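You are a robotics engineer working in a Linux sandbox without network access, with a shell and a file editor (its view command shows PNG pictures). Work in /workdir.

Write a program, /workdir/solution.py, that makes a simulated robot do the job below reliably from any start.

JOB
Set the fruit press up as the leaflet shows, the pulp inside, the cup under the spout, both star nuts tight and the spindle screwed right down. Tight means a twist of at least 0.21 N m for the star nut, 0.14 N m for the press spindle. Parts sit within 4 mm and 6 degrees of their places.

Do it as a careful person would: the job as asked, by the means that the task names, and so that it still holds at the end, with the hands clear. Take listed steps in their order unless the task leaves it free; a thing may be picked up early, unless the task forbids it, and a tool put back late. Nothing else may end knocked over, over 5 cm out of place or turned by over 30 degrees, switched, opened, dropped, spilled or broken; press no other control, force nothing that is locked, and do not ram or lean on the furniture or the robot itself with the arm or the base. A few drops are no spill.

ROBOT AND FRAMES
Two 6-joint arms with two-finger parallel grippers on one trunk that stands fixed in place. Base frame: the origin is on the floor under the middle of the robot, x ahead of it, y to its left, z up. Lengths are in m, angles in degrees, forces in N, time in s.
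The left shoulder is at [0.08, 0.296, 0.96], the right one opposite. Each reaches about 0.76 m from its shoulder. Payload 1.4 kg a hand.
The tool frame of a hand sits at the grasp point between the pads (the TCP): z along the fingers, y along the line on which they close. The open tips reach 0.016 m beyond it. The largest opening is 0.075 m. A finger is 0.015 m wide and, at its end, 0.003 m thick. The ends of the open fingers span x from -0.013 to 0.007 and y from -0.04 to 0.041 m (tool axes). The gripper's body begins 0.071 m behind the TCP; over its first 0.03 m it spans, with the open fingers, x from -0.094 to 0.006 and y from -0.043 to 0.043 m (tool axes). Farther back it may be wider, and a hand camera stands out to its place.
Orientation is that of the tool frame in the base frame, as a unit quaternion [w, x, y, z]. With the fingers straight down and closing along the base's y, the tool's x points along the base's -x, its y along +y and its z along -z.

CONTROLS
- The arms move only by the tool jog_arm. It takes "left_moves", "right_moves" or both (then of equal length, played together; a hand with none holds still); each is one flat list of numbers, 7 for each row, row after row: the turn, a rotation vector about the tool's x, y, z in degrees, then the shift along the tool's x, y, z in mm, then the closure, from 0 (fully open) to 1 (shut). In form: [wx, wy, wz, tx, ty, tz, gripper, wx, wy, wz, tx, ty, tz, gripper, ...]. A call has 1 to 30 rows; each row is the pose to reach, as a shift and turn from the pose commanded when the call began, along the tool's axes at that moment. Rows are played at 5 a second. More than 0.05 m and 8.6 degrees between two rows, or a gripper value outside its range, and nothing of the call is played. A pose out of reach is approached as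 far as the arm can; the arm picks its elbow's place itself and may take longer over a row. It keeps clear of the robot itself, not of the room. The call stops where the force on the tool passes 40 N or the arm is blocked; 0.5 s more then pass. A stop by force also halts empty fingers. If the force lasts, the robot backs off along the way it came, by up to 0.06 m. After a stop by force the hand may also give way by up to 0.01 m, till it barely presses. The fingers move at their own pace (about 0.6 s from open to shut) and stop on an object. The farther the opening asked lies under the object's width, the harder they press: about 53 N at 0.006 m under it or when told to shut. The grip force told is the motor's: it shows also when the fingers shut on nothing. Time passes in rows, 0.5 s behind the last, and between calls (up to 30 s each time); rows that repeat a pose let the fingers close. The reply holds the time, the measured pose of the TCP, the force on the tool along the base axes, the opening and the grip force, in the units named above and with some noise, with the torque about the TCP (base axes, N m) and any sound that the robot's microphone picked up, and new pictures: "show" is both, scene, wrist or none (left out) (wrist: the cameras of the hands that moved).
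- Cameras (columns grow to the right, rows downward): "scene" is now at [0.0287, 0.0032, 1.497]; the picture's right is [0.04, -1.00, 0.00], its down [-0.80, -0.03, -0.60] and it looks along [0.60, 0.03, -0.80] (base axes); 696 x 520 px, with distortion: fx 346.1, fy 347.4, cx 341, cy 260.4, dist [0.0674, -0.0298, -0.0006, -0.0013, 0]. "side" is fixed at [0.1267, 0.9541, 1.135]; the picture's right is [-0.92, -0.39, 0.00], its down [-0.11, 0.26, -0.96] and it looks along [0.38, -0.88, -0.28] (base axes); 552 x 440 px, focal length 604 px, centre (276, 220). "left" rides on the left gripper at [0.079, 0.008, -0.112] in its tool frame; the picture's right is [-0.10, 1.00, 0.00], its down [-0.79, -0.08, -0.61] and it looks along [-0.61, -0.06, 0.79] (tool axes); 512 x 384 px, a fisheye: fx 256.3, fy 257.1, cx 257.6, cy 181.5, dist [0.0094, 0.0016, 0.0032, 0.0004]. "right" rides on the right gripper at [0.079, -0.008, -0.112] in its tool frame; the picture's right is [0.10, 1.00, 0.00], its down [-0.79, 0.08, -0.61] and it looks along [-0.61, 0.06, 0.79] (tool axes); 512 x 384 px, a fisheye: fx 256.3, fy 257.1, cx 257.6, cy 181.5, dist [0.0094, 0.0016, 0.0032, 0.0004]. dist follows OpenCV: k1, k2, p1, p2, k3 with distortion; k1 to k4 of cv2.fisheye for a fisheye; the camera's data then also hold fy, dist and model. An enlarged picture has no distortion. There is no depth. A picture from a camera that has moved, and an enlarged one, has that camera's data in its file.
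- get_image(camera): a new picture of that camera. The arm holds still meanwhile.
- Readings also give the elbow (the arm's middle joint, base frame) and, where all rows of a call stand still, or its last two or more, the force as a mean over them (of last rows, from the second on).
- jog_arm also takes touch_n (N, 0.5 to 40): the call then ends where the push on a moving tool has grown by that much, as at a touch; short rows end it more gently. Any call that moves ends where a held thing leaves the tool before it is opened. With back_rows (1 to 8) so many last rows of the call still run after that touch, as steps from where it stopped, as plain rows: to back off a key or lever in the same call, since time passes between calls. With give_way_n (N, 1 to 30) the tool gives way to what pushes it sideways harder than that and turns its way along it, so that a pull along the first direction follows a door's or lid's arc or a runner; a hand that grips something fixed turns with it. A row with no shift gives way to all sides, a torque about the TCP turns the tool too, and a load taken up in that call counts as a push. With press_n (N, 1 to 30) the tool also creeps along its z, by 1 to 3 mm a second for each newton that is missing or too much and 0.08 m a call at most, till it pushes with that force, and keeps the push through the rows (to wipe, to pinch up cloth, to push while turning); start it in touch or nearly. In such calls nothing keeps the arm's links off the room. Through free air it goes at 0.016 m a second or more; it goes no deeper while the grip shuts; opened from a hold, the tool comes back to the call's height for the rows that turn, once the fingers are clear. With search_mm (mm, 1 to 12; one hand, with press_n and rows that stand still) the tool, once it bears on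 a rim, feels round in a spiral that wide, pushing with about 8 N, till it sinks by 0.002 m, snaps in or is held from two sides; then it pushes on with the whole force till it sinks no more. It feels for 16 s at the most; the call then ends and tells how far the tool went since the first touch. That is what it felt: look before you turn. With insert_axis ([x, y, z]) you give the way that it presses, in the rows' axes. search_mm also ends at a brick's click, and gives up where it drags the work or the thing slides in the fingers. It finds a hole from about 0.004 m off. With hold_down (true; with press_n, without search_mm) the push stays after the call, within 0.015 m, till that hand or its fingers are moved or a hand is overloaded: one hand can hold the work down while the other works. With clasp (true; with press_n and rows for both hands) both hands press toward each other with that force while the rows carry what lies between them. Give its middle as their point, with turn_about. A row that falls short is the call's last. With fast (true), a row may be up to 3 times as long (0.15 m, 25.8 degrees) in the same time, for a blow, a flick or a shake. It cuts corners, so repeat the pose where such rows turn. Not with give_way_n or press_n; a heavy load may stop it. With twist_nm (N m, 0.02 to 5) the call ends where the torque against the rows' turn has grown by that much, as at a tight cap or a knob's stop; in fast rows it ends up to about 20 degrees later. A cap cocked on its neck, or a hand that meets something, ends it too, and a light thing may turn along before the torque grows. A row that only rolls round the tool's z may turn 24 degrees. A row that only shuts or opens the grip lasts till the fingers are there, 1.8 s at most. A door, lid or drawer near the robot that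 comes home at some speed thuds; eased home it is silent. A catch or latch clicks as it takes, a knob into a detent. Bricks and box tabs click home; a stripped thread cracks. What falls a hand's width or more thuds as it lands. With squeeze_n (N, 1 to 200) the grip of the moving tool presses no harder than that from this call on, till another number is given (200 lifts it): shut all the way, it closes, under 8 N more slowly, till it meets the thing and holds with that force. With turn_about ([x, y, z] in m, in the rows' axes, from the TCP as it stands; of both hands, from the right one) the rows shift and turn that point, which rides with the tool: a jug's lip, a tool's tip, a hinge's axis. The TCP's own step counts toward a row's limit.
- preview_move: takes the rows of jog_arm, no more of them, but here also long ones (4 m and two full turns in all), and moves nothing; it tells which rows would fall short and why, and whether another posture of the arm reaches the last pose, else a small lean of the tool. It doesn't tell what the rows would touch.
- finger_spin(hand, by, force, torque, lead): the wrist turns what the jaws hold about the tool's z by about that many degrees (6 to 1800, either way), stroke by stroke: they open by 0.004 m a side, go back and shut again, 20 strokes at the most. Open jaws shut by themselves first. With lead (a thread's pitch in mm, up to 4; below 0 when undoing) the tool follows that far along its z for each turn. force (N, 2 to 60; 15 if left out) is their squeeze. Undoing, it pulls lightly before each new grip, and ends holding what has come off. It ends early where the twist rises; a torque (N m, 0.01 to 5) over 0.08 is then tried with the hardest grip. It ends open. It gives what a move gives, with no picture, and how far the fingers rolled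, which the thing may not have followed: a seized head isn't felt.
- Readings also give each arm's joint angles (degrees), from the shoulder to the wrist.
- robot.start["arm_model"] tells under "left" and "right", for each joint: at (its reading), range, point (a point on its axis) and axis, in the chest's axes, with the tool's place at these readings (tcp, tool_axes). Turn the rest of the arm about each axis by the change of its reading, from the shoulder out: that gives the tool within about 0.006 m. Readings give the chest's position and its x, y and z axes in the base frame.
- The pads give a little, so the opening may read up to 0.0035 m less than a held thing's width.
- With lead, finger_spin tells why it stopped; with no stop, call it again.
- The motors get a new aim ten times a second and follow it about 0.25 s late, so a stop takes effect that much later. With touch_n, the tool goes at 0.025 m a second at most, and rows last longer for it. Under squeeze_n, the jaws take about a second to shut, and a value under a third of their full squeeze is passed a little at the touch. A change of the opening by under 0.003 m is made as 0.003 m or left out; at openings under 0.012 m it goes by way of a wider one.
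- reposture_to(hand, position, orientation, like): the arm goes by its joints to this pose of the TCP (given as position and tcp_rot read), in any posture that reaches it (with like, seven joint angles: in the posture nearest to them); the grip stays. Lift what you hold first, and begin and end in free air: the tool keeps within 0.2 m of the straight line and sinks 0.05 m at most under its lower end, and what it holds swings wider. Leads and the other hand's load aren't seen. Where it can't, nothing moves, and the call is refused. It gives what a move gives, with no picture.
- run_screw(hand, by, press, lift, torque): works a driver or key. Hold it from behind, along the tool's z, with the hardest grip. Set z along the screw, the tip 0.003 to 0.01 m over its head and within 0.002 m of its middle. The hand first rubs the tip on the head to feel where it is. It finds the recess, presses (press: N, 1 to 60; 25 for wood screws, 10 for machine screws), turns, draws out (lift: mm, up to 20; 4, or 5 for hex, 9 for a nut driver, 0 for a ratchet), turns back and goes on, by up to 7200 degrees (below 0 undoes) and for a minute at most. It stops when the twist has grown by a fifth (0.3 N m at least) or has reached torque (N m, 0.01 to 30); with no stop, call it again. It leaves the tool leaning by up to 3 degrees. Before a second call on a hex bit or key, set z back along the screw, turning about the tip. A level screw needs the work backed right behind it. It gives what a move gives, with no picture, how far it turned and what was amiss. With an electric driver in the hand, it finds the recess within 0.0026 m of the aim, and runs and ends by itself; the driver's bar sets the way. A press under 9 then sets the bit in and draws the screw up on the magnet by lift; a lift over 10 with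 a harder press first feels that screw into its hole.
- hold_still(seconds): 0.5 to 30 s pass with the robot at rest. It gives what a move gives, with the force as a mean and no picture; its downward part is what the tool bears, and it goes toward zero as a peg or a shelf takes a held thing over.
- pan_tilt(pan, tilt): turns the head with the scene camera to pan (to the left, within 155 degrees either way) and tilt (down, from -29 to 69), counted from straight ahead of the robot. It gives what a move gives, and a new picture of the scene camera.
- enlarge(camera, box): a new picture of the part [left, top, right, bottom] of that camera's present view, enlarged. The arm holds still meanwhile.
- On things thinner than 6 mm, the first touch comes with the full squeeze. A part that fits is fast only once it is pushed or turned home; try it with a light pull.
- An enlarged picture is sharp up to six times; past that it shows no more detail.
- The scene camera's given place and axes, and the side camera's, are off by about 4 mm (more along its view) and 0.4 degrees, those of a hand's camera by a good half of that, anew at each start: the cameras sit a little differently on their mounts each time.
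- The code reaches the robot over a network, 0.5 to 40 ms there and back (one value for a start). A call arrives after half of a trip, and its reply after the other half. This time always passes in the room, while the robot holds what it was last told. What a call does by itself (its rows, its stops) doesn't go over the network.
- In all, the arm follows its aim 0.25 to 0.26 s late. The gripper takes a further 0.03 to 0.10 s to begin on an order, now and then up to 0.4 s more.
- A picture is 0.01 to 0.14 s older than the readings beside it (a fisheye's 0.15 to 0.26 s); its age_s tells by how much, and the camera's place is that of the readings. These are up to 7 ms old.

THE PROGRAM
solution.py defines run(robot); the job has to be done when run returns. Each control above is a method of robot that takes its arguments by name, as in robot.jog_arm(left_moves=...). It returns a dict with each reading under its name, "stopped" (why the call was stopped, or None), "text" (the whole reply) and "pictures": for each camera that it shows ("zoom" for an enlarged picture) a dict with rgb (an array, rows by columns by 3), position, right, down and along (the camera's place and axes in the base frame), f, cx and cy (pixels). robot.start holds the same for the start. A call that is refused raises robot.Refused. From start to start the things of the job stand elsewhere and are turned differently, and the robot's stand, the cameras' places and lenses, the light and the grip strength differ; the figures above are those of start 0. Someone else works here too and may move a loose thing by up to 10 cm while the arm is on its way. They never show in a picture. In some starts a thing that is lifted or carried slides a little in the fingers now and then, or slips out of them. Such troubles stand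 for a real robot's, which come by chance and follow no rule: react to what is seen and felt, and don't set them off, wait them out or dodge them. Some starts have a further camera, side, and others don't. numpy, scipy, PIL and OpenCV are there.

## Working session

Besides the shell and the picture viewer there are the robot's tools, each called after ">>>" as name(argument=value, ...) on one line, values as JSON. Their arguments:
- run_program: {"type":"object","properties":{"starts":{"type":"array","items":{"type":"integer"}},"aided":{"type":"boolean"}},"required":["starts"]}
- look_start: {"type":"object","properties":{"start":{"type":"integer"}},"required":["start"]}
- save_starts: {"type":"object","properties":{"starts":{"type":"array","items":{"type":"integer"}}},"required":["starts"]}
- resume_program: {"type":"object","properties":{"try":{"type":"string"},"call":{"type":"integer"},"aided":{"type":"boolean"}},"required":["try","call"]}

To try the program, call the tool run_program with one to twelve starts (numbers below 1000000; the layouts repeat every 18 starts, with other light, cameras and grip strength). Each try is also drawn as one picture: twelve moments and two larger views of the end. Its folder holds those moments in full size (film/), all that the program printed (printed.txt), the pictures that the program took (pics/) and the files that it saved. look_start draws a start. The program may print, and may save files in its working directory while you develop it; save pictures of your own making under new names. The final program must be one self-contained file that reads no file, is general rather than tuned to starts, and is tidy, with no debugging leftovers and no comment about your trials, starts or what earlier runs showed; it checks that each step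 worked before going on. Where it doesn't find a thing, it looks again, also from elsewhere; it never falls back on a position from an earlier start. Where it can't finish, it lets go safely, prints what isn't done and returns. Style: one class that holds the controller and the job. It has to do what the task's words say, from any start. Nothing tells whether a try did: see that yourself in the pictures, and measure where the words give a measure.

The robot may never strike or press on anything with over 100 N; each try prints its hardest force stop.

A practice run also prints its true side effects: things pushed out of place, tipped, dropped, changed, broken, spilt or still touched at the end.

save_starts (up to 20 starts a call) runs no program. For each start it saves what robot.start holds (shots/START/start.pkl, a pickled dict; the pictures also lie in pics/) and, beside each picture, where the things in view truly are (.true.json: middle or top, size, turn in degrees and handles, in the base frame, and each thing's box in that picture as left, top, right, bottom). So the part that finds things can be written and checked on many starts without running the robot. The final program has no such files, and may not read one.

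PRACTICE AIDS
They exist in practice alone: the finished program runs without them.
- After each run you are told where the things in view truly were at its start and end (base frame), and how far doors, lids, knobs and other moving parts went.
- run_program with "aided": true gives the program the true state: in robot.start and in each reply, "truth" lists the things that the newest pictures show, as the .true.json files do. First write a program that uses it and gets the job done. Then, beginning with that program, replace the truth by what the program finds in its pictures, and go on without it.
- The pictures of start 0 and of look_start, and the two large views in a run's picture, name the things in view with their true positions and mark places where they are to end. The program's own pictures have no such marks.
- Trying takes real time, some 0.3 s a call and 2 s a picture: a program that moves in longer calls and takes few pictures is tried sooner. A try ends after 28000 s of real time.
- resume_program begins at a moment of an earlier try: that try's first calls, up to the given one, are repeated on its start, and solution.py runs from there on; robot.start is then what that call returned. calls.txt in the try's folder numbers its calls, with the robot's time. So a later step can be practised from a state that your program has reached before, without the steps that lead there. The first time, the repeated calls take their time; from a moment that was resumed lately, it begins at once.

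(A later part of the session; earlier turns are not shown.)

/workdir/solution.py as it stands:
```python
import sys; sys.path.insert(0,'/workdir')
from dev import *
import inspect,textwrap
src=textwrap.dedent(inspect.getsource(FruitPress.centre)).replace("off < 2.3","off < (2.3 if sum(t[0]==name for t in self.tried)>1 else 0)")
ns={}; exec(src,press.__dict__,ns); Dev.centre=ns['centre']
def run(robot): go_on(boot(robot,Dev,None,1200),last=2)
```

>>> run_program(starts=[79,72,77,87], aided=true)

```text
start 79: the program ran to its end; ended at 303 s after 164 calls; force stops 0; side effects: none; picture: runs/049_start79/film.png
truly, at the start (base frame, m): press base middle [0.48, -0.101, 0.838], turned -89.0 degrees; oak stave middle [0.361, 0.206, 0.791], turned -77.0 degrees; oak stave middle [0.369, 0.171, 0.791], turned -77.0 degrees; oak stave middle [0.377, 0.136, 0.791], turned -77.0 degrees; oak stave middle [0.386, 0.101, 0.791], turned -77.0 degrees; oak stave middle [0.394, 0.066, 0.791], turned -77.0 degrees; oak stave middle [0.412, 0.218, 0.791], turned -77.0 degrees; oak stave middle [0.42, 0.183, 0.791], turned -77.0 degrees; oak stave middle [0.428, 0.148, 0.791], turned -77.0 degrees; oak stave middle [0.436, 0.113, 0.791], turned -77.0 degrees; oak stave middle [0.444, 0.078, 0.791], turned -77.0 degrees; strainer dish middle [0.509, -0.432, 0.749], turned -82.0 degrees; apple pulp parcel middle [0.565, 0.283, 0.767], turned 102.0 degrees; top hoop middle [0.593, -0.3, 0.748], turned -84.0 degrees; pressing plate middle [0.441, -0.283, 0.757], turned 84.0 degrees; cross beam middle [0.35, -0.34, 0.752], turned -91.0 degrees
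truly, at the end (base frame, m): press base middle [0.48, -0.101, 0.838], turned -89.0 degrees; oak stave middle [0.361, 0.206, 0.791], turned -77.0 degrees; oak stave middle [0.369, 0.171, 0.791], turned -77.0 degrees; oak stave middle [0.377, 0.136, 0.791], turned -77.0 degrees; oak stave middle [0.386, 0.101, 0.791], turned -77.0 degrees; oak stave middle [0.394, 0.066, 0.791], turned -77.0 degrees; oak stave middle [0.412, 0.218, 0.791], turned -77.0 degrees; oak stave middle [0.42, 0.183, 0.791], turned -77.0 degrees; oak stave middle [0.428, 0.148, 0.791], turned -77.0 degrees; oak stave middle [0.436, 0.113, 0.791], turned -77.0 degrees; oak stave middle [0.444, 0.078, 0.791], turned -77.0 degrees; strainer dish middle [0.51, -0.101, 0.801], turned -55.0 degrees; apple pulp parcel middle [0.508, -0.101, 0.823], turned 100.0 degrees; top hoop middle [0.593, -0.3, 0.748], turned -84.0 degrees; pressing plate middle [0.441, -0.283, 0.757], turned 84.0 degrees; cross beam middle [0.35, -0.34, 0.752], turned -91.0 degrees

start 72: the program ran to its end; ended at 331 s after 172 calls; force stops 0; side effects: none; picture: runs/049_start72/film.png
truly, at the start (base frame, m): press base middle [0.566, 0.052, 0.838], turned 90.0 degrees; oak stave middle [0.458, 0.413, 0.791], turned -107.0 degrees; oak stave middle [0.447, 0.379, 0.791], turned -107.0 degrees; oak stave middle [0.436, 0.344, 0.791], turned -107.0 degrees; oak stave middle [0.425, 0.31, 0.791], turned -107.0 degrees; oak stave middle [0.415, 0.276, 0.791], turned -107.0 degrees; oak stave middle [0.507, 0.398, 0.791], turned -107.0 degrees; oak stave middle [0.496, 0.363, 0.791], turned -107.0 degrees; oak stave middle [0.486, 0.329, 0.791], turned -107.0 degrees; oak stave middle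 [0.475, 0.294, 0.791], turned -107.0 degrees; oak stave middle [0.464, 0.26, 0.791], turned -107.0 degrees; strainer dish middle [0.505, -0.325, 0.749], turned 101.0 degrees; apple pulp parcel middle [0.682, 0.289, 0.767], turned -139.0 degrees; top hoop middle [0.636, -0.14, 0.748], turned -93.0 degrees; pressing plate middle [0.498, -0.188, 0.757], turned 93.0 degrees; cross beam middle [0.406, -0.149, 0.752], turned -92.0 degrees
truly, at the end (base frame, m): press base middle [0.566, 0.052, 0.838], turned 90.0 degrees; oak stave middle [0.458, 0.413, 0.791], turned -107.0 degrees; oak stave middle [0.447, 0.379, 0.791], turned -107.0 degrees; oak stave middle [0.436, 0.344, 0.791], turned -107.0 degrees; oak stave middle [0.425, 0.31, 0.791], turned -107.0 degrees; oak stave middle [0.415, 0.276, 0.791], turned -107.0 degrees; oak stave middle [0.507, 0.398, 0.791], turned -107.0 degrees; oak stave middle [0.496, 0.363, 0.791], turned -107.0 degrees; oak stave middle [0.486, 0.329, 0.791], turned -107.0 degrees; oak stave middle [0.475, 0.294, 0.791], turned -107.0 degrees; oak stave middle [0.464, 0.26, 0.791], turned -107.0 degrees; strainer dish middle [0.536, 0.053, 0.801], turned 160.0 degrees; apple pulp parcel middle [0.537, 0.051, 0.823], turned -141.0 degrees; top hoop middle [0.636, -0.14, 0.748], turned -93.0 degrees; pressing plate middle [0.498, -0.188, 0.757], turned 93.0 degrees; cross beam middle [0.406, -0.149, 0.752], turned -92.0 degrees

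start 77: the program ran to its end; ended at 325 s after 178 calls; force stops 0; side effects: none; picture: runs/049_start77/film.png
truly, at the start (base frame, m): press base middle [0.419, -0.101, 0.838], turned -90.0 degrees; oak stave middle [0.331, 0.21, 0.791], turned -89.0 degrees; oak stave middle [0.332, 0.174, 0.791], turned -89.0 degrees; oak stave middle [0.333, 0.138, 0.791], turned -89.0 degrees; oak stave middle [0.333, 0.102, 0.791], turned -89.0 degrees; oak stave middle [0.334, 0.066, 0.791], turned -89.0 degrees; oak stave middle [0.383, 0.211, 0.791], turned -89.0 degrees; oak stave middle [0.384, 0.175, 0.791], turned -89.0 degrees; oak stave middle [0.385, 0.139, 0.791], turned -89.0 degrees; oak stave middle [0.385, 0.103, 0.791], turned -89.0 degrees; oak stave middle [0.386, 0.067, 0.791], turned -89.0 degrees; strainer dish middle [0.416, -0.397, 0.749], turned 171.0 degrees; apple pulp parcel middle [0.536, 0.064, 0.767], turned 50.0 degrees; top hoop middle [0.554, -0.293, 0.748], turned -93.0 degrees; pressing plate middle [0.415, -0.277, 0.757], turned -100.0 degrees; cross beam middle [0.273, -0.313, 0.752], turned -88.0 degrees
truly, at the end (base frame, m): press base middle [0.419, -0.101, 0.838], turned -90.0 degrees; oak stave middle [0.331, 0.21, 0.791], turned -89.0 degrees; oak stave middle [0.332, 0.174, 0.791], turned -89.0 degrees; oak stave middle [0.333, 0.138, 0.791], turned -89.0 degrees; oak stave middle [0.333, 0.102, 0.791], turned -89.0 degrees; oak stave middle [0.334, 0.066, 0.791], turned -89.0 degrees; oak stave middle [0.383, 0.211, 0.791], turned -89.0 degrees; oak stave middle [0.384, 0.175, 0.791], turned -89.0 degrees; oak stave middle [0.385, 0.139, 0.791], turned -89.0 degrees; oak stave middle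 [0.385, 0.103, 0.791], turned -89.0 degrees; oak stave middle [0.386, 0.067, 0.791], turned -89.0 degrees; strainer dish middle [0.448, -0.101, 0.801], turned -162.0 degrees; apple pulp parcel middle [0.448, -0.1, 0.823], turned 42.0 degrees; top hoop middle [0.554, -0.293, 0.748], turned -93.0 degrees; pressing plate middle [0.415, -0.277, 0.757], turned -100.0 degrees; cross beam middle [0.273, -0.313, 0.752], turned -88.0 degrees
Trying again: the parcel slipped out of the fingers.

start 87: the program ran to its end; ended at 352 s after 201 calls; force stops 0; side effects: none; picture: runs/049_start87/film.png
truly, at the start (base frame, m): press base middle [0.604, 0.007, 0.838], turned -96.0 degrees; oak stave middle [0.434, 0.307, 0.791], turned -90.0 degrees; oak stave middle [0.434, 0.271, 0.791], turned -90.0 degrees; oak stave middle [0.434, 0.235, 0.791], turned -90.0 degrees; oak stave middle [0.434, 0.199, 0.791], turned -90.0 degrees; oak stave middle [0.434, 0.163, 0.791], turned -90.0 degrees; oak stave middle [0.486, 0.307, 0.791], turned -90.0 degrees; oak stave middle [0.486, 0.271, 0.791], turned -90.0 degrees; oak stave middle [0.486, 0.235, 0.791], turned -90.0 degrees; oak stave middle [0.486, 0.199, 0.791], turned -90.0 degrees; oak stave middle [0.486, 0.163, 0.791], turned -90.0 degrees; strainer dish middle [0.499, -0.404, 0.749], turned -45.0 degrees; apple pulp parcel middle [0.48, 0.463, 0.767], turned 47.0 degrees; top hoop middle [0.646, -0.191, 0.748], turned -89.0 degrees; pressing plate middle [0.517, -0.249, 0.757], turned -95.0 degrees; cross beam middle [0.386, -0.311, 0.752], turned 79.0 degrees
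truly, at the end (base frame, m): press base middle [0.604, 0.007, 0.838], turned -96.0 degrees; oak stave middle [0.434, 0.307, 0.791], turned -90.0 degrees; oak stave middle [0.434, 0.271, 0.791], turned -90.0 degrees; oak stave middle [0.434, 0.235, 0.791], turned -90.0 degrees; oak stave middle [0.434, 0.199, 0.791], turned -90.0 degrees; oak stave middle [0.434, 0.163, 0.791], turned -90.0 degrees; oak stave middle [0.486, 0.307, 0.791], turned -90.0 degrees; oak stave middle [0.486, 0.271, 0.791], turned -90.0 degrees; oak stave middle [0.486, 0.235, 0.791], turned -90.0 degrees; oak stave middle [0.486, 0.199, 0.791], turned -90.0 degrees; oak stave middle [0.486, 0.163, 0.791], turned -90.0 degrees; strainer dish middle [0.633, 0.004, 0.801], turned -23.0 degrees; apple pulp parcel middle [0.633, 0.004, 0.823], turned 28.0 degrees; top hoop middle [0.646, -0.191, 0.748], turned -89.0 degrees; pressing plate middle [0.517, -0.249, 0.757], turned -95.0 degrees; cross beam middle [0.386, -0.311, 0.752], turned 79.0 degrees
Trying again: the press is not where it was.
```

```bash
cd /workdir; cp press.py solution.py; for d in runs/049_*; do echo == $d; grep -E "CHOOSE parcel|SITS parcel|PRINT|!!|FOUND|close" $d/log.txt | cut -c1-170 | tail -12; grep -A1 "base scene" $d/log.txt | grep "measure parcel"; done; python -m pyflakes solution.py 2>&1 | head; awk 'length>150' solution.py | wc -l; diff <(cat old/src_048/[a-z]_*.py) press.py
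```

```text
== runs/049_start72
[78 175s]   close 1 gap 6.2 27.4
[102 210s] CHOOSE parcel -> seat left tilt 42 w 59 drop 3 via (0, 0, 35) effort 1.1 at 677.7 289.0
[113 239s]   close 1 gap 59.6 5.7
[131 265s] SITS parcel True -0.7 -0.1 -1.0 targetTRUTH parcel 0.5 1.1 -0.5 tilt 0 est 0.0 yaw -40.0 off 4.8 0.9 -2.3
[137 276s] CHOOSE parcel -> seat right tilt 60 w 59 drop 3 via (0, 0, 35) effort 1.1 at 529.0 50.5
[145 295s]   close 1 gap 59.6 5.9
[164 318s] SITS parcel True -0.5 0.1 -0.3 targetTRUTH parcel -2.4 1.1 -0.5 tilt 0 est 0.0 yaw -39.0 off 4.9 1.1 -2.6
[137 276s]   measure parcel 0.83/0.81 -1.1 -0.8 -0.0 -0.0 0.0 0.0
[170 329s]   measure parcel 0.85/0.85 2.1 -0.8 0.0 -0.0 0.1 -0.0
== runs/049_start77
[81 172s]   close 1 gap 6.2 34.2
[102 202s] CHOOSE parcel -> seat left tilt 30 w 59 drop 3 via (0, 0, 35) effort 1.1 at 531.3 63.9
[112 228s]   close 1 gap 59.7 5.4
[133 259s] SITS parcel True -1.0 0.5 -1.2 targetTRUTH parcel 0.9 1.3 -0.5 tilt 0 est 0.0 yaw -41.0 off 3.2 0.4 -0.8
[139 271s] CHOOSE parcel -> seat right tilt 24 w 59 drop 3 via (0, 0, 35) effort 0.8 at 442.9 -101.2
[148 291s]   close 1 gap 59.7 6.3
[149 291s]   !! stopped in row 6 (right hand): the held thing left the tool; the commanded pose is now the measured one []
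PRINT Trying again: the parcel slipped out of the fingers. 
[171 316s] FOUND parcel 445.2 -102.1 798.4 lean 0
[139 271s]   measure parcel 0.81/0.81 -1.5 0.3 0.0 0.0 0.0 -0.0
[159 307s]   measure parcel 0.00/0.00 0.0 0.0 0.0 0.0 0.0 0.0
[176 324s]   measure parcel 0.82/0.82 0.2 1.1 0.0 0.1 0.1 0.0
== runs/049_start79
[74 153s]   close 1 gap 6.5 24.2
[94 182s] CHOOSE parcel -> seat left tilt 54 w 59 drop 3 via (0, 0, 35) effort 1.1 at 577.6 285.7
[105 209s]   close 1 gap 58.8 6.2
[125 240s] SITS parcel True -0.1 1.6 -0.5 targetTRUTH parcel -0.3 -1.5 -0.5 tilt 0 est 0.0 yaw -9.0 off -13.2 -1.2 0.9
[131 252s] CHOOSE parcel -> seat right tilt 60 w 59 drop 3 via (0, 0, 35) effort 1.0 at 521.6 -98.1
[139 271s]   close 1 gap 58.9 6.2
[156 291s] SITS parcel True -0.5 -0.7 -0.9 targetTRUTH parcel 0.6 0.4 -0.5 tilt 0 est 0.0 yaw -9.0 off -13.5 -0.5 1.1
[131 252s]   measure parcel 0.89/0.89 0.2 1.4 0.0 -0.0 0.1 0.0
[162 302s]   measure parcel 0.88/0.86 -1.3 -0.9 0.0 0.0 0.0 0.0
== runs/049_start87
[73 143s]   close 1 gap 5.9 24.9
[104 187s] CHOOSE parcel -> seat left tilt 54 w 59 drop 3 via (0, 0, 35) effort 1.1 at 478.0 466.4
[114 212s]   close 1 gap 59.0 6.0
[135 243s] SITS parcel True -0.0 0.4 -0.3 targetTRUTH parcel -1.4 -1.1 -0.5 tilt 0 est 0.0 yaw -34.0 off -3.2 -2.4 1.1
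[141 255s] CHOOSE parcel -> seat right tilt 66 w 59 drop 3 via (0, 0, 35) effort 1.3 at 635.8 7.4
[149 273s]   close 1 gap 58.8 9.5
PRINT Trying again: the press is not where it was. 
[193 339s] SITS parcel True -0.2 0.3 -1.0 targetTRUTH parcel -0.6 -0.0 -0.5 tilt 0 est 0.0 yaw -34.0 off -2.5 -2.4 0.5
[141 255s]   measure parcel 0.84/0.84 0.2 0.9 0.0 -0.0 0.1 0.0
[199 351s]   measure parcel 0.83/0.81 0.1 0.2 0.0 -0.0 0.1 -0.0
python3.13: No module named pyflakes
2
600a601,602
> # The room that the hand leaves the hoop where it can, and by how much the pulp's middle lies farther ahead than it looks.
> HOOP_BERTH, PULP_BEYOND = 25.0, 1.4
1549a1552,1560
>     def crowding(self, h, tools, opening):
>         """What speaks against each way because the hand's body, there or on rising, comes near the hoop, which a touch would shift."""
>         spheres = hand_spheres(SIDE[h], round(opening))
>         body = spheres[spheres[:, 2] < -0.04]
>         T = inv(self.place["hoop"]) @ tools
>         P = body[:, :3] @ T[..., :3, :3].swapaxes(-1, -2) + T[..., None, :3, 3]
>         room = distance([tube(62.5, -30, 16)], P.reshape(-1, 3)).reshape(P.shape[:-1]) - body[:, 3]
>         return (HOOP_BERTH - room.min((1, 2)) / MM).clip(0) / 15
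> 
1553c1564
<         tools = np.array(stops)[None, None] @ turnings[None, :, None] @ poses[:, None, None]
---
>         tools = (np.array(stops)[None, None] @ turnings[None, :, None] @ poses[:, None, None]).reshape(-1, len(stops), 4, 4)
1555c1566,1570
<         effort = self.efforts(h, tools.reshape(-1, len(stops), 4, 4), openings, skip, grace).reshape(len(options), -1)
---
>         effort = self.efforts(h, tools, openings, skip, grace)
>         for opening in set(openings[effort < np.inf]) if name == "cup" and "hoop" in self.place else ():
>             ways = (effort < np.inf) & (openings == opening)
>             effort[ways] += self.crowding(h, tools[ways], opening)
>         effort = effort.reshape(len(options), -1)
2086c2101
<         if fit["share"] < 0.5 or off < 2.8 or sum(taken == name for taken, _, _ in self.tried) > 3:
---
>         if fit["share"] < 0.5 or off < 2.3 or sum(taken == name for taken, _, _ in self.tried) > 3:
2092a2108,2111
>     def fit_pulp(self):
>         short = inv(self.place["base"]) @ shift(x=-PULP_BEYOND) @ self.target_frame(SEATS["parcel"])
>         self.persist(self.centre, "parcel", dict(SEATS["parcel"], pose=short))
> 
2138,2139c2157,2158
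<         def fitting(name, target=None, attempt=self.advance):
<             return functools.partial(self.persist, attempt, name, target or SEATS[name])
---
>         def fitting(name, target=None):
>             return functools.partial(self.persist, self.advance, name, target or SEATS[name])
2142c2161
<                 ("the pulp", fitting("parcel", attempt=self.centre)), ("the staves", self.fit_staves), ("the hoop", fitting("hoop")),
---
>                 ("the pulp", self.fit_pulp), ("the staves", self.fit_staves), ("the hoop", fitting("hoop")),
```

```bash
cd /workdir; cp -r src old/src_050; cmp press.py solution.py && echo same
```

```text
same
```

>>> run_program(starts=[82,86,90,91,94,96,97,98,101,103,106,107])

```text
start 82: the program ran to its end; ended at 2821 s after 1438 calls; force stops 0; side effects: none; picture: runs/050_start82/film.png
truly, at the start (base frame, m): press base middle [0.45, -0.051, 0.838], turned -98.0 degrees; oak stave middle [0.276, 0.262, 0.791], turned -90.0 degrees; oak stave middle [0.276, 0.226, 0.791], turned -90.0 degrees; oak stave middle [0.277, 0.19, 0.791], turned -90.0 degrees; oak stave middle [0.277, 0.154, 0.791], turned -90.0 degrees; oak stave middle [0.277, 0.118, 0.791], turned -90.0 degrees; oak stave middle [0.328, 0.263, 0.791], turned -90.0 degrees; oak stave middle [0.328, 0.227, 0.791], turned -90.0 degrees; oak stave middle [0.329, 0.191, 0.791], turned -90.0 degrees; oak stave middle [0.329, 0.155, 0.791], turned -90.0 degrees; oak stave middle [0.329, 0.119, 0.791], turned -90.0 degrees; strainer dish middle [0.328, -0.385, 0.749], turned -95.0 degrees; apple pulp parcel middle [0.524, 0.145, 0.767], turned -157.0 degrees; top hoop middle [0.493, -0.278, 0.748], turned -101.0 degrees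; pressing plate middle [0.328, -0.241, 0.757], turned 88.0 degrees; cross beam middle [0.244, -0.3, 0.752], turned -87.0 degrees
truly, at the end (base frame, m): press base middle [0.45, -0.051, 0.838], turned -99.0 degrees; oak stave middle [0.43, -0.064, 0.837], turned -81.0 degrees; oak stave middle [0.444, -0.092, 0.837], turned -45.0 degrees; oak stave middle [0.472, -0.106, 0.837], turned 172.0 degrees; oak stave middle [0.525, -0.078, 0.837], turned -116.0 degrees; oak stave middle [0.529, -0.047, 0.837], turned -80.0 degrees; oak stave middle [0.456, -0.011, 0.837], turned 28.0 degrees; oak stave middle [0.434, -0.033, 0.837], turned -117.0 degrees; oak stave middle [0.515, -0.02, 0.837], turned -45.0 degrees; oak stave middle [0.487, -0.006, 0.837], turned 171.0 degrees; oak stave middle [0.503, -0.1, 0.837], turned -152.0 degrees; strainer dish middle [0.48, -0.057, 0.801], turned -44.0 degrees; apple pulp parcel middle [0.479, -0.056, 0.823], turned -151.0 degrees; top hoop middle [0.479, -0.056, 0.878], turned -76.0 degrees; pressing plate middle [0.477, -0.056, 0.867], turned 156.0 degrees; cross beam middle [0.479, -0.056, 0.92], turned 81.0 degrees
The press is set up.

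start 86: the program ran to its end; ended at 2961 s after 1656 calls; force stops 0; side effects: none; picture: runs/050_start86/film.png
truly, at the start (base frame, m): press base middle [0.475, -0.1, 0.838], turned -90.0 degrees; oak stave middle [0.373, 0.202, 0.791], turned -91.0 degrees; oak stave middle [0.373, 0.166, 0.791], turned -91.0 degrees; oak stave middle [0.372, 0.13, 0.791], turned -91.0 degrees; oak stave middle [0.372, 0.094, 0.791], turned -91.0 degrees; oak stave middle [0.371, 0.058, 0.791], turned -91.0 degrees; oak stave middle [0.425, 0.201, 0.791], turned -91.0 degrees; oak stave middle [0.425, 0.165, 0.791], turned -91.0 degrees; oak stave middle [0.424, 0.129, 0.791], turned -91.0 degrees; oak stave middle [0.424, 0.093, 0.791], turned -91.0 degrees; oak stave middle [0.423, 0.057, 0.791], turned -91.0 degrees; strainer dish middle [0.445, -0.526, 0.749], turned 53.0 degrees; apple pulp parcel middle [0.403, 0.298, 0.767], turned -124.0 degrees; top hoop middle [0.582, -0.296, 0.748], turned -86.0 degrees; pressing plate middle [0.434, -0.314, 0.757], turned -82.0 degrees; cross beam middle [0.336, -0.339, 0.752], turned -89.0 degrees
truly, at the end (base frame, m): press base middle [0.475, -0.1, 0.838], turned -90.0 degrees; oak stave middle [0.505, -0.151, 0.837], turned -180.0 degrees; oak stave middle [0.505, -0.05, 0.837], turned 180.0 degrees; oak stave middle [0.534, -0.141, 0.837], turned -144.0 degrees; oak stave middle [0.553, -0.116, 0.837], turned -108.0 degrees; oak stave middle [0.535, -0.06, 0.837], turned -36.0 degrees; oak stave middle [0.456, -0.116, 0.837], turned -72.0 degrees; oak stave middle [0.457, -0.085, 0.837], turned -108.0 degrees; oak stave middle [0.475, -0.06, 0.837], turned -144.0 degrees; oak stave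 middle [0.475, -0.141, 0.837], turned 144.0 degrees; oak stave middle [0.553, -0.085, 0.837], turned -73.0 degrees; strainer dish middle [0.505, -0.101, 0.801], turned 96.0 degrees; apple pulp parcel middle [0.505, -0.1, 0.823], turned -64.0 degrees; top hoop middle [0.505, -0.099, 0.878], turned -72.0 degrees; pressing plate middle [0.503, -0.1, 0.867], turned -52.0 degrees; cross beam middle [0.504, -0.1, 0.92], turned 90.0 degrees
The press is set up.

start 90: the program ran to its end; ended at 1253 s after 714 calls; force stops 0; side effects: press beam is still touched; picture: runs/050_start90/film.png
truly, at the start (base frame, m): press base middle [0.566, 0.052, 0.838], turned 90.0 degrees; oak stave middle [0.458, 0.413, 0.791], turned -107.0 degrees; oak stave middle [0.447, 0.378, 0.791], turned -107.0 degrees; oak stave middle [0.436, 0.344, 0.791], turned -107.0 degrees; oak stave middle [0.426, 0.31, 0.791], turned -107.0 degrees; oak stave middle [0.415, 0.275, 0.791], turned -107.0 degrees; oak stave middle [0.507, 0.397, 0.791], turned -107.0 degrees; oak stave middle [0.497, 0.363, 0.791], turned -107.0 degrees; oak stave middle [0.486, 0.329, 0.791], turned -107.0 degrees; oak stave middle [0.475, 0.294, 0.791], turned -107.0 degrees; oak stave middle [0.464, 0.26, 0.791], turned -107.0 degrees; strainer dish middle [0.505, -0.325, 0.749], turned 101.0 degrees; apple pulp parcel middle [0.682, 0.289, 0.767], turned -139.0 degrees; top hoop middle [0.636, -0.141, 0.748], turned -93.0 degrees; pressing plate middle [0.498, -0.188, 0.757], turned 93.0 degrees; cross beam middle [0.406, -0.149, 0.752], turned -92.0 degrees
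truly, at the end (base frame, m): press base middle [0.566, 0.052, 0.838], turned 90.0 degrees; oak stave middle [0.583, 0.036, 0.837], turned -107.0 degrees; oak stave middle [0.566, 0.011, 0.837], turned -143.0 degrees; oak stave middle [0.536, 0.001, 0.837], turned -179.0 degrees; oak stave middle [0.536, 0.101, 0.837], turned 180.0 degrees; oak stave middle [0.565, 0.092, 0.837], turned 144.0 degrees; oak stave middle [0.487, 0.036, 0.837], turned 108.0 degrees; oak stave middle [0.505, 0.01, 0.837], turned 144.0 degrees; oak stave middle [0.583, 0.067, 0.837], turned -72.0 degrees; oak stave middle [0.506, 0.093, 0.837], turned -144.0 degrees; oak stave middle [0.488, 0.067, 0.837], turned 72.0 degrees; strainer dish middle [0.535, 0.051, 0.801], turned 160.0 degrees; apple pulp parcel middle [0.535, 0.051, 0.823], turned -140.0 degrees; top hoop middle [0.534, 0.05, 0.878], turned -83.0 degrees; pressing plate middle [0.535, 0.049, 0.867], turned 108.0 degrees; cross beam middle [0.134, 0.436, 1.001], turned 60.0 degrees
Trying again: the press is not where it was.
Trying again: the press is not where it was.
Trying again: the stave2 has caught on something.
Trying again: the press is not where it was.
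Trying again: the press is not where it was.
Trying again: the beam has turned in the fingers.
Trying again: a straight move is out of reach.
Trying again: there is no room to put the beam down.
Trying again: there is no room to put the beam down.
Trying again: there is no room to put the beam down.
Trying again: there is no room to put the beam down.
Stopped: too many attempts have failed. Not done: the cross beam, the first star nut, the second star nut, the spindle, the cup.
The hands are not clear: there is no room to put the beam down.

start 91: the program ran to its end; ended at 2956 s after 1518 calls; force stops 0; side effects: none; picture: runs/050_start91/film.png
truly, at the start (base frame, m): press base middle [0.461, -0.003, 0.838], turned 179.0 degrees; oak stave middle [0.31, 0.294, 0.791], turned -76.0 degrees; oak stave middle [0.319, 0.259, 0.791], turned -76.0 degrees; oak stave middle [0.328, 0.224, 0.791], turned -76.0 degrees; oak stave middle [0.337, 0.189, 0.791], turned -76.0 degrees; oak stave middle [0.346, 0.154, 0.791], turned -76.0 degrees; oak stave middle [0.361, 0.307, 0.791], turned -76.0 degrees; oak stave middle [0.37, 0.272, 0.791], turned -76.0 degrees; oak stave middle [0.378, 0.237, 0.791], turned -76.0 degrees; oak stave middle [0.387, 0.202, 0.791], turned -76.0 degrees; oak stave middle [0.396, 0.167, 0.791], turned -76.0 degrees; strainer dish middle [0.355, -0.339, 0.749], turned -86.0 degrees; apple pulp parcel middle [0.504, 0.179, 0.767], turned -25.0 degrees; top hoop middle [0.568, -0.262, 0.748], turned -142.0 degrees; pressing plate middle [0.354, -0.217, 0.757], turned -86.0 degrees; cross beam middle [0.246, -0.162, 0.752], turned 89.0 degrees
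truly, at the end (base frame, m): press base middle [0.461, -0.003, 0.838], turned 178.0 degrees; oak stave middle [0.418, -0.062, 0.837], turned -56.0 degrees; oak stave middle [0.474, -0.081, 0.837], turned -163.0 degrees; oak stave middle [0.409, -0.031, 0.837], turned -92.0 degrees; oak stave middle [0.511, -0.034, 0.837], turned -92.0 degrees; oak stave middle [0.5, -0.063, 0.837], turned -127.0 degrees; oak stave middle [0.42, -0.002, 0.837], turned 52.0 degrees; oak stave middle [0.502, -0.004, 0.837], turned -56.0 degrees; oak stave middle [0.443, -0.08, 0.837], turned -19.0 degrees; oak stave middle [0.477, 0.015, 0.837], turned -20.0 degrees; oak stave middle [0.446, 0.015, 0.837], turned 16.0 degrees; strainer dish middle [0.459, -0.033, 0.801], turned -55.0 degrees; apple pulp parcel middle [0.46, -0.032, 0.823], turned 5.0 degrees; top hoop middle [0.46, -0.034, 0.878], turned -113.0 degrees; pressing plate middle [0.458, -0.033, 0.867], turned -28.0 degrees; cross beam middle [0.46, -0.033, 0.92], turned 178.0 degrees
Trying again: the strainer is not to be found.
Trying again: the strainer is not to be found.
Trying again: the beam slipped out of the fingers.
Trying again: the nut1 is not where it was.
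The press is set up.

start 94: the program ran to its end; ended at 2506 s after 1221 calls; force stops 0; side effects: none; picture: runs/050_start94/film.png
truly, at the start (base frame, m): press base middle [0.378, 0.113, 0.838], turned -91.0 degrees; oak stave middle [0.314, 0.413, 0.791], turned -97.0 degrees; oak stave middle [0.309, 0.377, 0.791], turned -97.0 degrees; oak stave middle [0.305, 0.341, 0.791], turned -97.0 degrees; oak stave middle [0.301, 0.306, 0.791], turned -97.0 degrees; oak stave middle [0.296, 0.27, 0.791], turned -97.0 degrees; oak stave middle [0.365, 0.407, 0.791], turned -97.0 degrees; oak stave middle [0.361, 0.371, 0.791], turned -97.0 degrees; oak stave middle [0.357, 0.335, 0.791], turned -97.0 degrees; oak stave middle [0.352, 0.299, 0.791], turned -97.0 degrees; oak stave middle [0.348, 0.264, 0.791], turned -97.0 degrees; strainer dish middle [0.33, -0.325, 0.749], turned -179.0 degrees; apple pulp parcel middle [0.552, 0.139, 0.767], turned -56.0 degrees; top hoop middle [0.522, -0.141, 0.748], turned -75.0 degrees; pressing plate middle [0.35, -0.091, 0.757], turned -106.0 degrees; cross beam middle [0.235, -0.15, 0.752], turned -91.0 degrees
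truly, at the end (base frame, m): press base middle [0.377, 0.113, 0.838], turned -91.0 degrees; oak stave middle [0.455, 0.096, 0.837], turned -110.0 degrees; oak stave middle [0.456, 0.128, 0.837], turned 107.0 degrees; oak stave middle [0.436, 0.072, 0.837], turned -145.0 degrees; oak stave middle [0.406, 0.063, 0.837], turned 179.0 degrees; oak stave middle [0.409, 0.163, 0.837], turned 179.0 degrees; oak stave middle [0.377, 0.073, 0.837], turned 143.0 degrees; oak stave middle [0.379, 0.154, 0.837], turned -145.0 degrees; oak stave middle [0.359, 0.098, 0.837], turned 107.0 degrees; oak stave middle [0.438, 0.153, 0.837], turned 143.0 degrees; oak stave middle [0.36, 0.129, 0.837], turned 71.0 degrees; strainer dish middle [0.408, 0.113, 0.801], turned -76.0 degrees; apple pulp parcel middle [0.409, 0.114, 0.823], turned -101.0 degrees; top hoop middle [0.407, 0.113, 0.878], turned -50.0 degrees; pressing plate middle [0.405, 0.113, 0.867], turned -97.0 degrees; cross beam middle [0.407, 0.113, 0.92], turned -91.0 degrees
Trying again: the parcel is not where it was.
Trying again: the plate has caught on something.
Trying again: the plate has turned in the fingers.
The press is set up.

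start 96: the program ran to its end; ended at 2357 s after 1113 calls; force stops 0; side effects: none; picture: runs/050_start96/film.png
truly, at the start (base frame, m): press base middle [0.407, -0.053, 0.838], turned -89.0 degrees; oak stave middle [0.344, 0.295, 0.791], turned -112.0 degrees; oak stave middle [0.331, 0.261, 0.791], turned -112.0 degrees; oak stave middle [0.317, 0.228, 0.791], turned -112.0 degrees; oak stave middle [0.304, 0.195, 0.791], turned -112.0 degrees; oak stave middle [0.291, 0.161, 0.791], turned -112.0 degrees; oak stave middle [0.392, 0.276, 0.791], turned -112.0 degrees; oak stave middle [0.379, 0.242, 0.791], turned -112.0 degrees; oak stave middle [0.366, 0.209, 0.791], turned -112.0 degrees; oak stave middle [0.352, 0.175, 0.791], turned -112.0 degrees; oak stave middle [0.339, 0.142, 0.791], turned -112.0 degrees; strainer dish middle [0.477, -0.457, 0.749], turned 103.0 degrees; apple pulp parcel middle [0.482, 0.151, 0.767], turned 96.0 degrees; top hoop middle [0.536, -0.251, 0.748], turned -90.0 degrees; pressing plate middle [0.409, -0.249, 0.757], turned -86.0 degrees; cross beam middle [0.288, -0.349, 0.752], turned -96.0 degrees
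truly, at the end (base frame, m): press base middle [0.406, -0.053, 0.838], turned -89.0 degrees; oak stave middle [0.484, -0.035, 0.837], turned 109.0 degrees; oak stave middle [0.465, -0.011, 0.837], turned 145.0 degrees; oak stave middle [0.406, -0.012, 0.837], turned -143.0 degrees; oak stave middle [0.435, -0.002, 0.837], turned -179.0 degrees; oak stave middle [0.485, -0.067, 0.837], turned -107.0 degrees; oak stave middle [0.408, -0.094, 0.837], turned 145.0 degrees; oak stave middle [0.388, -0.069, 0.837], turned 109.0 degrees; oak stave middle [0.388, -0.038, 0.837], turned 73.0 degrees; oak stave middle [0.438, -0.103, 0.837], turned -179.0 degrees; oak stave middle [0.467, -0.092, 0.837], turned -143.0 degrees; strainer dish middle [0.436, -0.053, 0.801], turned 143.0 degrees; apple pulp parcel middle [0.437, -0.053, 0.823], turned 110.0 degrees; top hoop middle [0.436, -0.053, 0.878], turned 147.0 degrees; pressing plate middle [0.434, -0.053, 0.867], turned -12.0 degrees; cross beam middle [0.436, -0.053, 0.92], turned 91.0 degrees
Trying again: the hoop slipped out of the fingers.
Trying again: the plate is not where it was.
The press is set up.

start 97: the program ran to its end; ended at 2670 s after 1343 calls; force stops 0; side effects: none; picture: runs/050_start97/film.png
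truly, at the start (base frame, m): press base middle [0.48, -0.101, 0.838], turned -89.0 degrees; oak stave middle [0.361, 0.206, 0.791], turned -77.0 degrees; oak stave middle [0.369, 0.171, 0.791], turned -77.0 degrees; oak stave middle [0.377, 0.136, 0.791], turned -77.0 degrees; oak stave middle [0.385, 0.101, 0.791], turned -77.0 degrees; oak stave middle [0.394, 0.066, 0.791], turned -77.0 degrees; oak stave middle [0.412, 0.218, 0.791], turned -77.0 degrees; oak stave middle [0.42, 0.183, 0.791], turned -77.0 degrees; oak stave middle [0.428, 0.148, 0.791], turned -77.0 degrees; oak stave middle [0.436, 0.113, 0.791], turned -77.0 degrees; oak stave middle [0.444, 0.078, 0.791], turned -77.0 degrees; strainer dish middle [0.509, -0.432, 0.749], turned -82.0 degrees; apple pulp parcel middle [0.565, 0.283, 0.767], turned 102.0 degrees; top hoop middle [0.593, -0.3, 0.748], turned -84.0 degrees; pressing plate middle [0.441, -0.282, 0.757], turned 84.0 degrees; cross beam middle [0.35, -0.34, 0.752], turned -91.0 degrees
truly, at the end (base frame, m): press base middle [0.48, -0.1, 0.838], turned -89.0 degrees; oak stave middle [0.509, -0.05, 0.837], turned 1.0 degrees; oak stave middle [0.51, -0.15, 0.837], turned -179.0 degrees; oak stave middle [0.54, -0.14, 0.837], turned -143.0 degrees; oak stave middle [0.539, -0.059, 0.837], turned -36.0 degrees; oak stave middle [0.558, -0.115, 0.837], turned -107.0 degrees; oak stave middle [0.48, -0.141, 0.837], turned -35.0 degrees; oak stave middle [0.462, -0.116, 0.837], turned -71.0 degrees; oak stave middle [0.479, -0.059, 0.837], turned -143.0 degrees; oak stave middle [0.461, -0.085, 0.837], turned -107.0 degrees; oak stave middle [0.558, -0.084, 0.837], turned -71.0 degrees; strainer dish middle [0.51, -0.101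, 0.801], turned -55.0 degrees; apple pulp parcel middle [0.509, -0.098, 0.823], turned 103.0 degrees; top hoop middle [0.509, -0.1, 0.878], turned -69.0 degrees; pressing plate middle [0.507, -0.1, 0.867], turned 100.0 degrees; cross beam middle [0.509, -0.1, 0.92], turned -89.0 degrees
Trying again: the stave8 has caught on something.
The press is set up.

start 98: the program ran to its end; ended at 2824 s after 1426 calls; force stops 0; side effects: none; picture: runs/050_start98/film.png
truly, at the start (base frame, m): press base middle [0.437, 0.013, 0.838], turned -89.0 degrees; oak stave middle [0.333, 0.353, 0.791], turned -95.0 degrees; oak stave middle [0.33, 0.317, 0.791], turned -95.0 degrees; oak stave middle [0.327, 0.281, 0.791], turned -95.0 degrees; oak stave middle [0.324, 0.245, 0.791], turned -95.0 degrees; oak stave middle [0.32, 0.209, 0.791], turned -95.0 degrees; oak stave middle [0.384, 0.348, 0.791], turned -95.0 degrees; oak stave middle [0.381, 0.313, 0.791], turned -95.0 degrees; oak stave middle [0.378, 0.277, 0.791], turned -95.0 degrees; oak stave middle [0.375, 0.241, 0.791], turned -95.0 degrees; oak stave middle [0.372, 0.205, 0.791], turned -95.0 degrees; strainer dish middle [0.43, -0.37, 0.749], turned 176.0 degrees; apple pulp parcel middle [0.616, 0.096, 0.767], turned -79.0 degrees; top hoop middle [0.554, -0.206, 0.748], turned -86.0 degrees; pressing plate middle [0.409, -0.186, 0.757], turned -98.0 degrees; cross beam middle [0.314, -0.262, 0.752], turned -87.0 degrees
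truly, at the end (base frame, m): press base middle [0.437, 0.013, 0.838], turned -89.0 degrees; oak stave middle [0.495, 0.055, 0.837], turned 145.0 degrees; oak stave middle [0.418, 0.029, 0.837], turned 73.0 degrees; oak stave middle [0.436, 0.054, 0.837], turned -143.0 degrees; oak stave middle [0.466, 0.064, 0.837], turned -179.0 degrees; oak stave middle [0.515, -0.001, 0.837], turned -107.0 degrees; oak stave middle [0.514, 0.03, 0.837], turned 109.0 degrees; oak stave middle [0.438, -0.028, 0.837], turned 145.0 degrees; oak stave middle [0.419, -0.003, 0.837], turned 109.0 degrees; oak stave middle [0.467, -0.037, 0.837], turned -178.0 degrees; oak stave middle [0.497, -0.026, 0.837], turned -143.0 degrees; strainer dish middle [0.467, 0.014, 0.801], turned -155.0 degrees; apple pulp parcel middle [0.465, 0.014, 0.823], turned -48.0 degrees; top hoop middle [0.466, 0.014, 0.878], turned -71.0 degrees; pressing plate middle [0.465, 0.013, 0.867], turned -80.0 degrees; cross beam middle [0.467, 0.014, 0.92], turned -88.0 degrees
Trying again: the cup is not where it was.
The press is set up.

start 101: the program ran to its end; ended at 2489 s after 1279 calls; force stops 0; side effects: none; picture: runs/050_start101/film.png
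truly, at the start (base frame, m): press base middle [0.429, -0.152, 0.838], turned -90.0 degrees; oak stave middle [0.322, 0.18, 0.791], turned -90.0 degrees; oak stave middle [0.322, 0.144, 0.791], turned -90.0 degrees; oak stave middle [0.321, 0.108, 0.791], turned -90.0 degrees; oak stave middle [0.321, 0.072, 0.791], turned -90.0 degrees; oak stave middle [0.321, 0.036, 0.791], turned -90.0 degrees; oak stave middle [0.374, 0.18, 0.791], turned -90.0 degrees; oak stave middle [0.374, 0.144, 0.791], turned -90.0 degrees; oak stave middle [0.373, 0.108, 0.791], turned -90.0 degrees; oak stave middle [0.373, 0.072, 0.791], turned -90.0 degrees; oak stave middle [0.373, 0.036, 0.791], turned -90.0 degrees; strainer dish middle [0.45, -0.499, 0.749], turned 37.0 degrees; apple pulp parcel middle [0.5, 0.049, 0.767], turned -10.0 degrees; top hoop middle [0.535, -0.35, 0.748], turned -90.0 degrees; pressing plate middle [0.397, -0.339, 0.757], turned -93.0 degrees; cross beam middle [0.294, -0.431, 0.752], turned 104.0 degrees
truly, at the end (base frame, m): press base middle [0.428, -0.152, 0.838], turned -90.0 degrees; oak stave middle [0.429, -0.111, 0.837], turned -145.0 degrees; oak stave middle [0.458, -0.102, 0.837], turned -180.0 degrees; oak stave middle [0.459, -0.203, 0.837], turned -180.0 degrees; oak stave middle [0.488, -0.111, 0.837], turned 144.0 degrees; oak stave middle [0.506, -0.136, 0.837], turned -72.0 degrees; oak stave middle [0.41, -0.137, 0.837], turned -108.0 degrees; oak stave middle [0.41, -0.168, 0.837], turned 108.0 degrees; oak stave middle [0.429, -0.193, 0.837], turned 144.0 degrees; oak stave middle [0.489, -0.192, 0.837], turned -144.0 degrees; oak stave middle [0.507, -0.167, 0.837], turned -108.0 degrees; strainer dish middle [0.459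, -0.153, 0.801], turned 81.0 degrees; apple pulp parcel middle [0.456, -0.153, 0.823], turned 23.0 degrees; top hoop middle [0.458, -0.152, 0.878], turned -91.0 degrees; pressing plate middle [0.456, -0.152, 0.867], turned -76.0 degrees; cross beam middle [0.458, -0.153, 0.92], turned 90.0 degrees
Trying again: the strainer slipped out of the fingers.
Trying again: the parcel slipped out of the fingers.
Trying again: the beam is not seen in its place.
The press is set up.

start 103: the program ran to its end; ended at 2260 s after 1127 calls; force stops 0; side effects: none; picture: runs/050_start103/film.png
truly, at the start (base frame, m): press base middle [0.379, -0.143, 0.838], turned -94.0 degrees; oak stave middle [0.325, 0.216, 0.791], turned -114.0 degrees; oak stave middle [0.31, 0.183, 0.791], turned -114.0 degrees; oak stave middle [0.296, 0.15, 0.791], turned -114.0 degrees; oak stave middle [0.281, 0.118, 0.791], turned -114.0 degrees; oak stave middle [0.266, 0.085, 0.791], turned -114.0 degrees; oak stave middle [0.373, 0.195, 0.791], turned -114.0 degrees; oak stave middle [0.358, 0.162, 0.791], turned -114.0 degrees; oak stave middle [0.343, 0.129, 0.791], turned -114.0 degrees; oak stave middle [0.328, 0.096, 0.791], turned -114.0 degrees; oak stave middle [0.314, 0.063, 0.791], turned -114.0 degrees; strainer dish middle [0.346, -0.46, 0.749], turned -90.0 degrees; apple pulp parcel middle [0.55, -0.168, 0.767], turned 39.0 degrees; top hoop middle [0.517, -0.385, 0.748], turned -106.0 degrees; pressing plate middle [0.358, -0.328, 0.757], turned -88.0 degrees; cross beam middle [0.244, -0.462, 0.752], turned -101.0 degrees
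truly, at the end (base frame, m): press base middle [0.379, -0.143, 0.838], turned -94.0 degrees; oak stave middle [0.362, -0.126, 0.837], turned -112.0 degrees; oak stave middle [0.376, -0.183, 0.837], turned 140.0 degrees; oak stave middle [0.455, -0.164, 0.837], turned -112.0 degrees; oak stave middle [0.458, -0.133, 0.837], turned -76.0 degrees; oak stave middle [0.413, -0.094, 0.837], turned 176.0 degrees; oak stave middle [0.359, -0.157, 0.837], turned 104.0 degrees; oak stave middle [0.382, -0.102, 0.837], turned -149.0 degrees; oak stave middle [0.435, -0.188, 0.837], turned -149.0 degrees; oak stave middle [0.441, -0.106, 0.837], turned 140.0 degrees; oak stave middle [0.404, -0.195, 0.837], turned 176.0 degrees; strainer dish middle [0.408, -0.145, 0.801], turned -55.0 degrees; apple pulp parcel middle [0.407, -0.147, 0.823], turned 93.0 degrees; top hoop middle [0.408, -0.145, 0.878], turned -92.0 degrees; pressing plate middle [0.408, -0.146, 0.867], turned -150.0 degrees; cross beam middle [0.408, -0.145, 0.92], turned 85.0 degrees
Trying again: the nut1 is not where it was.
The press is set up.

start 106: the program ran to its end; ended at 3275 s after 1715 calls; force stops 0; side effects: none; picture: runs/050_start106/film.png
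truly, at the start (base frame, m): press base middle [0.517, -0.084, 0.838], turned -89.0 degrees; oak stave middle [0.334, 0.232, 0.791], turned -68.0 degrees; oak stave middle [0.348, 0.199, 0.791], turned -68.0 degrees; oak stave middle [0.361, 0.166, 0.791], turned -68.0 degrees; oak stave middle [0.375, 0.132, 0.791], turned -68.0 degrees; oak stave middle [0.388, 0.099, 0.791], turned -68.0 degrees; oak stave middle [0.382, 0.252, 0.791], turned -68.0 degrees; oak stave middle [0.396, 0.218, 0.791], turned -68.0 degrees; oak stave middle [0.409, 0.185, 0.791], turned -68.0 degrees; oak stave middle [0.423, 0.152, 0.791], turned -68.0 degrees; oak stave middle [0.436, 0.118, 0.791], turned -68.0 degrees; strainer dish middle [0.659, -0.494, 0.749], turned -5.0 degrees; apple pulp parcel middle [0.536, 0.096, 0.767], turned 163.0 degrees; top hoop middle [0.604, -0.309, 0.748], turned -101.0 degrees; pressing plate middle [0.459, -0.281, 0.757], turned 8.0 degrees; cross beam middle [0.315, -0.422, 0.752], turned 85.0 degrees
truly, at the end (base frame, m): press base middle [0.519, -0.085, 0.838], turned -88.0 degrees; oak stave middle [0.518, -0.044, 0.837], turned -142.0 degrees; oak stave middle [0.55, -0.134, 0.837], turned -178.0 degrees; oak stave middle [0.548, -0.034, 0.837], turned -178.0 degrees; oak stave middle [0.578, -0.043, 0.837], turned -34.0 degrees; oak stave middle [0.598, -0.098, 0.837], turned -106.0 degrees; oak stave middle [0.521, -0.126, 0.837], turned -35.0 degrees; oak stave middle [0.501, -0.101, 0.837], turned -70.0 degrees; oak stave middle [0.5, -0.07, 0.837], turned -106.0 degrees; oak stave middle [0.58, -0.124, 0.837], turned -142.0 degrees; oak stave middle [0.597, -0.067, 0.837], turned -70.0 degrees; strainer dish middle [0.548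, -0.084, 0.801], turned 12.0 degrees; apple pulp parcel middle [0.55, -0.082, 0.823], turned 134.0 degrees; top hoop middle [0.549, -0.084, 0.878], turned -72.0 degrees; pressing plate middle [0.547, -0.084, 0.867], turned 25.0 degrees; cross beam middle [0.548, -0.084, 0.92], turned 92.0 degrees
Trying again: the strainer has caught on something.
Trying again: the cup is not where it was.
The press is set up.

start 107: the program ran to its end; ended at 2561 s after 1285 calls; force stops 0; side effects: none; picture: runs/050_start107/film.png
truly, at the start (base frame, m): press base middle [0.436, -0.061, 0.838], turned -94.0 degrees; oak stave middle [0.352, 0.257, 0.791], turned -114.0 degrees; oak stave middle [0.338, 0.224, 0.791], turned -114.0 degrees; oak stave middle [0.323, 0.191, 0.791], turned -114.0 degrees; oak stave middle [0.308, 0.158, 0.791], turned -114.0 degrees; oak stave middle [0.293, 0.126, 0.791], turned -114.0 degrees; oak stave middle [0.4, 0.235, 0.791], turned -114.0 degrees; oak stave middle [0.385, 0.202, 0.791], turned -114.0 degrees; oak stave middle [0.37, 0.17, 0.791], turned -114.0 degrees; oak stave middle [0.355, 0.137, 0.791], turned -114.0 degrees; oak stave middle [0.341, 0.104, 0.791], turned -114.0 degrees; strainer dish middle [0.413, -0.423, 0.749], turned 78.0 degrees; apple pulp parcel middle [0.602, 0.292, 0.767], turned -160.0 degrees; top hoop middle [0.538, -0.266, 0.748], turned -93.0 degrees; pressing plate middle [0.393, -0.24, 0.757], turned -84.0 degrees; cross beam middle [0.303, -0.358, 0.752], turned -96.0 degrees
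truly, at the end (base frame, m): press base middle [0.436, -0.061, 0.838], turned -94.0 degrees; oak stave middle [0.498, -0.024, 0.837], turned 140.0 degrees; oak stave middle [0.419, -0.044, 0.837], turned 69.0 degrees; oak stave middle [0.433, -0.102, 0.837], turned 140.0 degrees; oak stave middle [0.512, -0.082, 0.837], turned -112.0 degrees; oak stave middle [0.469, -0.013, 0.837], turned 176.0 degrees; oak stave middle [0.417, -0.075, 0.837], turned 104.0 degrees; oak stave middle [0.514, -0.05, 0.837], turned 104.0 degrees; oak stave middle [0.439, -0.02, 0.837], turned -148.0 degrees; oak stave middle [0.492, -0.105, 0.837], turned -148.0 degrees; oak stave middle [0.462, -0.113, 0.837], turned 176.0 degrees; strainer dish middle [0.465, -0.063, 0.801], turned 116.0 degrees; apple pulp parcel middle [0.464, -0.063, 0.823], turned -165.0 degrees; top hoop middle [0.467, -0.063, 0.878], turned -62.0 degrees; pressing plate middle [0.465, -0.063, 0.867], turned -74.0 degrees; cross beam middle [0.466, -0.064, 0.92], turned 86.0 degrees
The press is set up.
```

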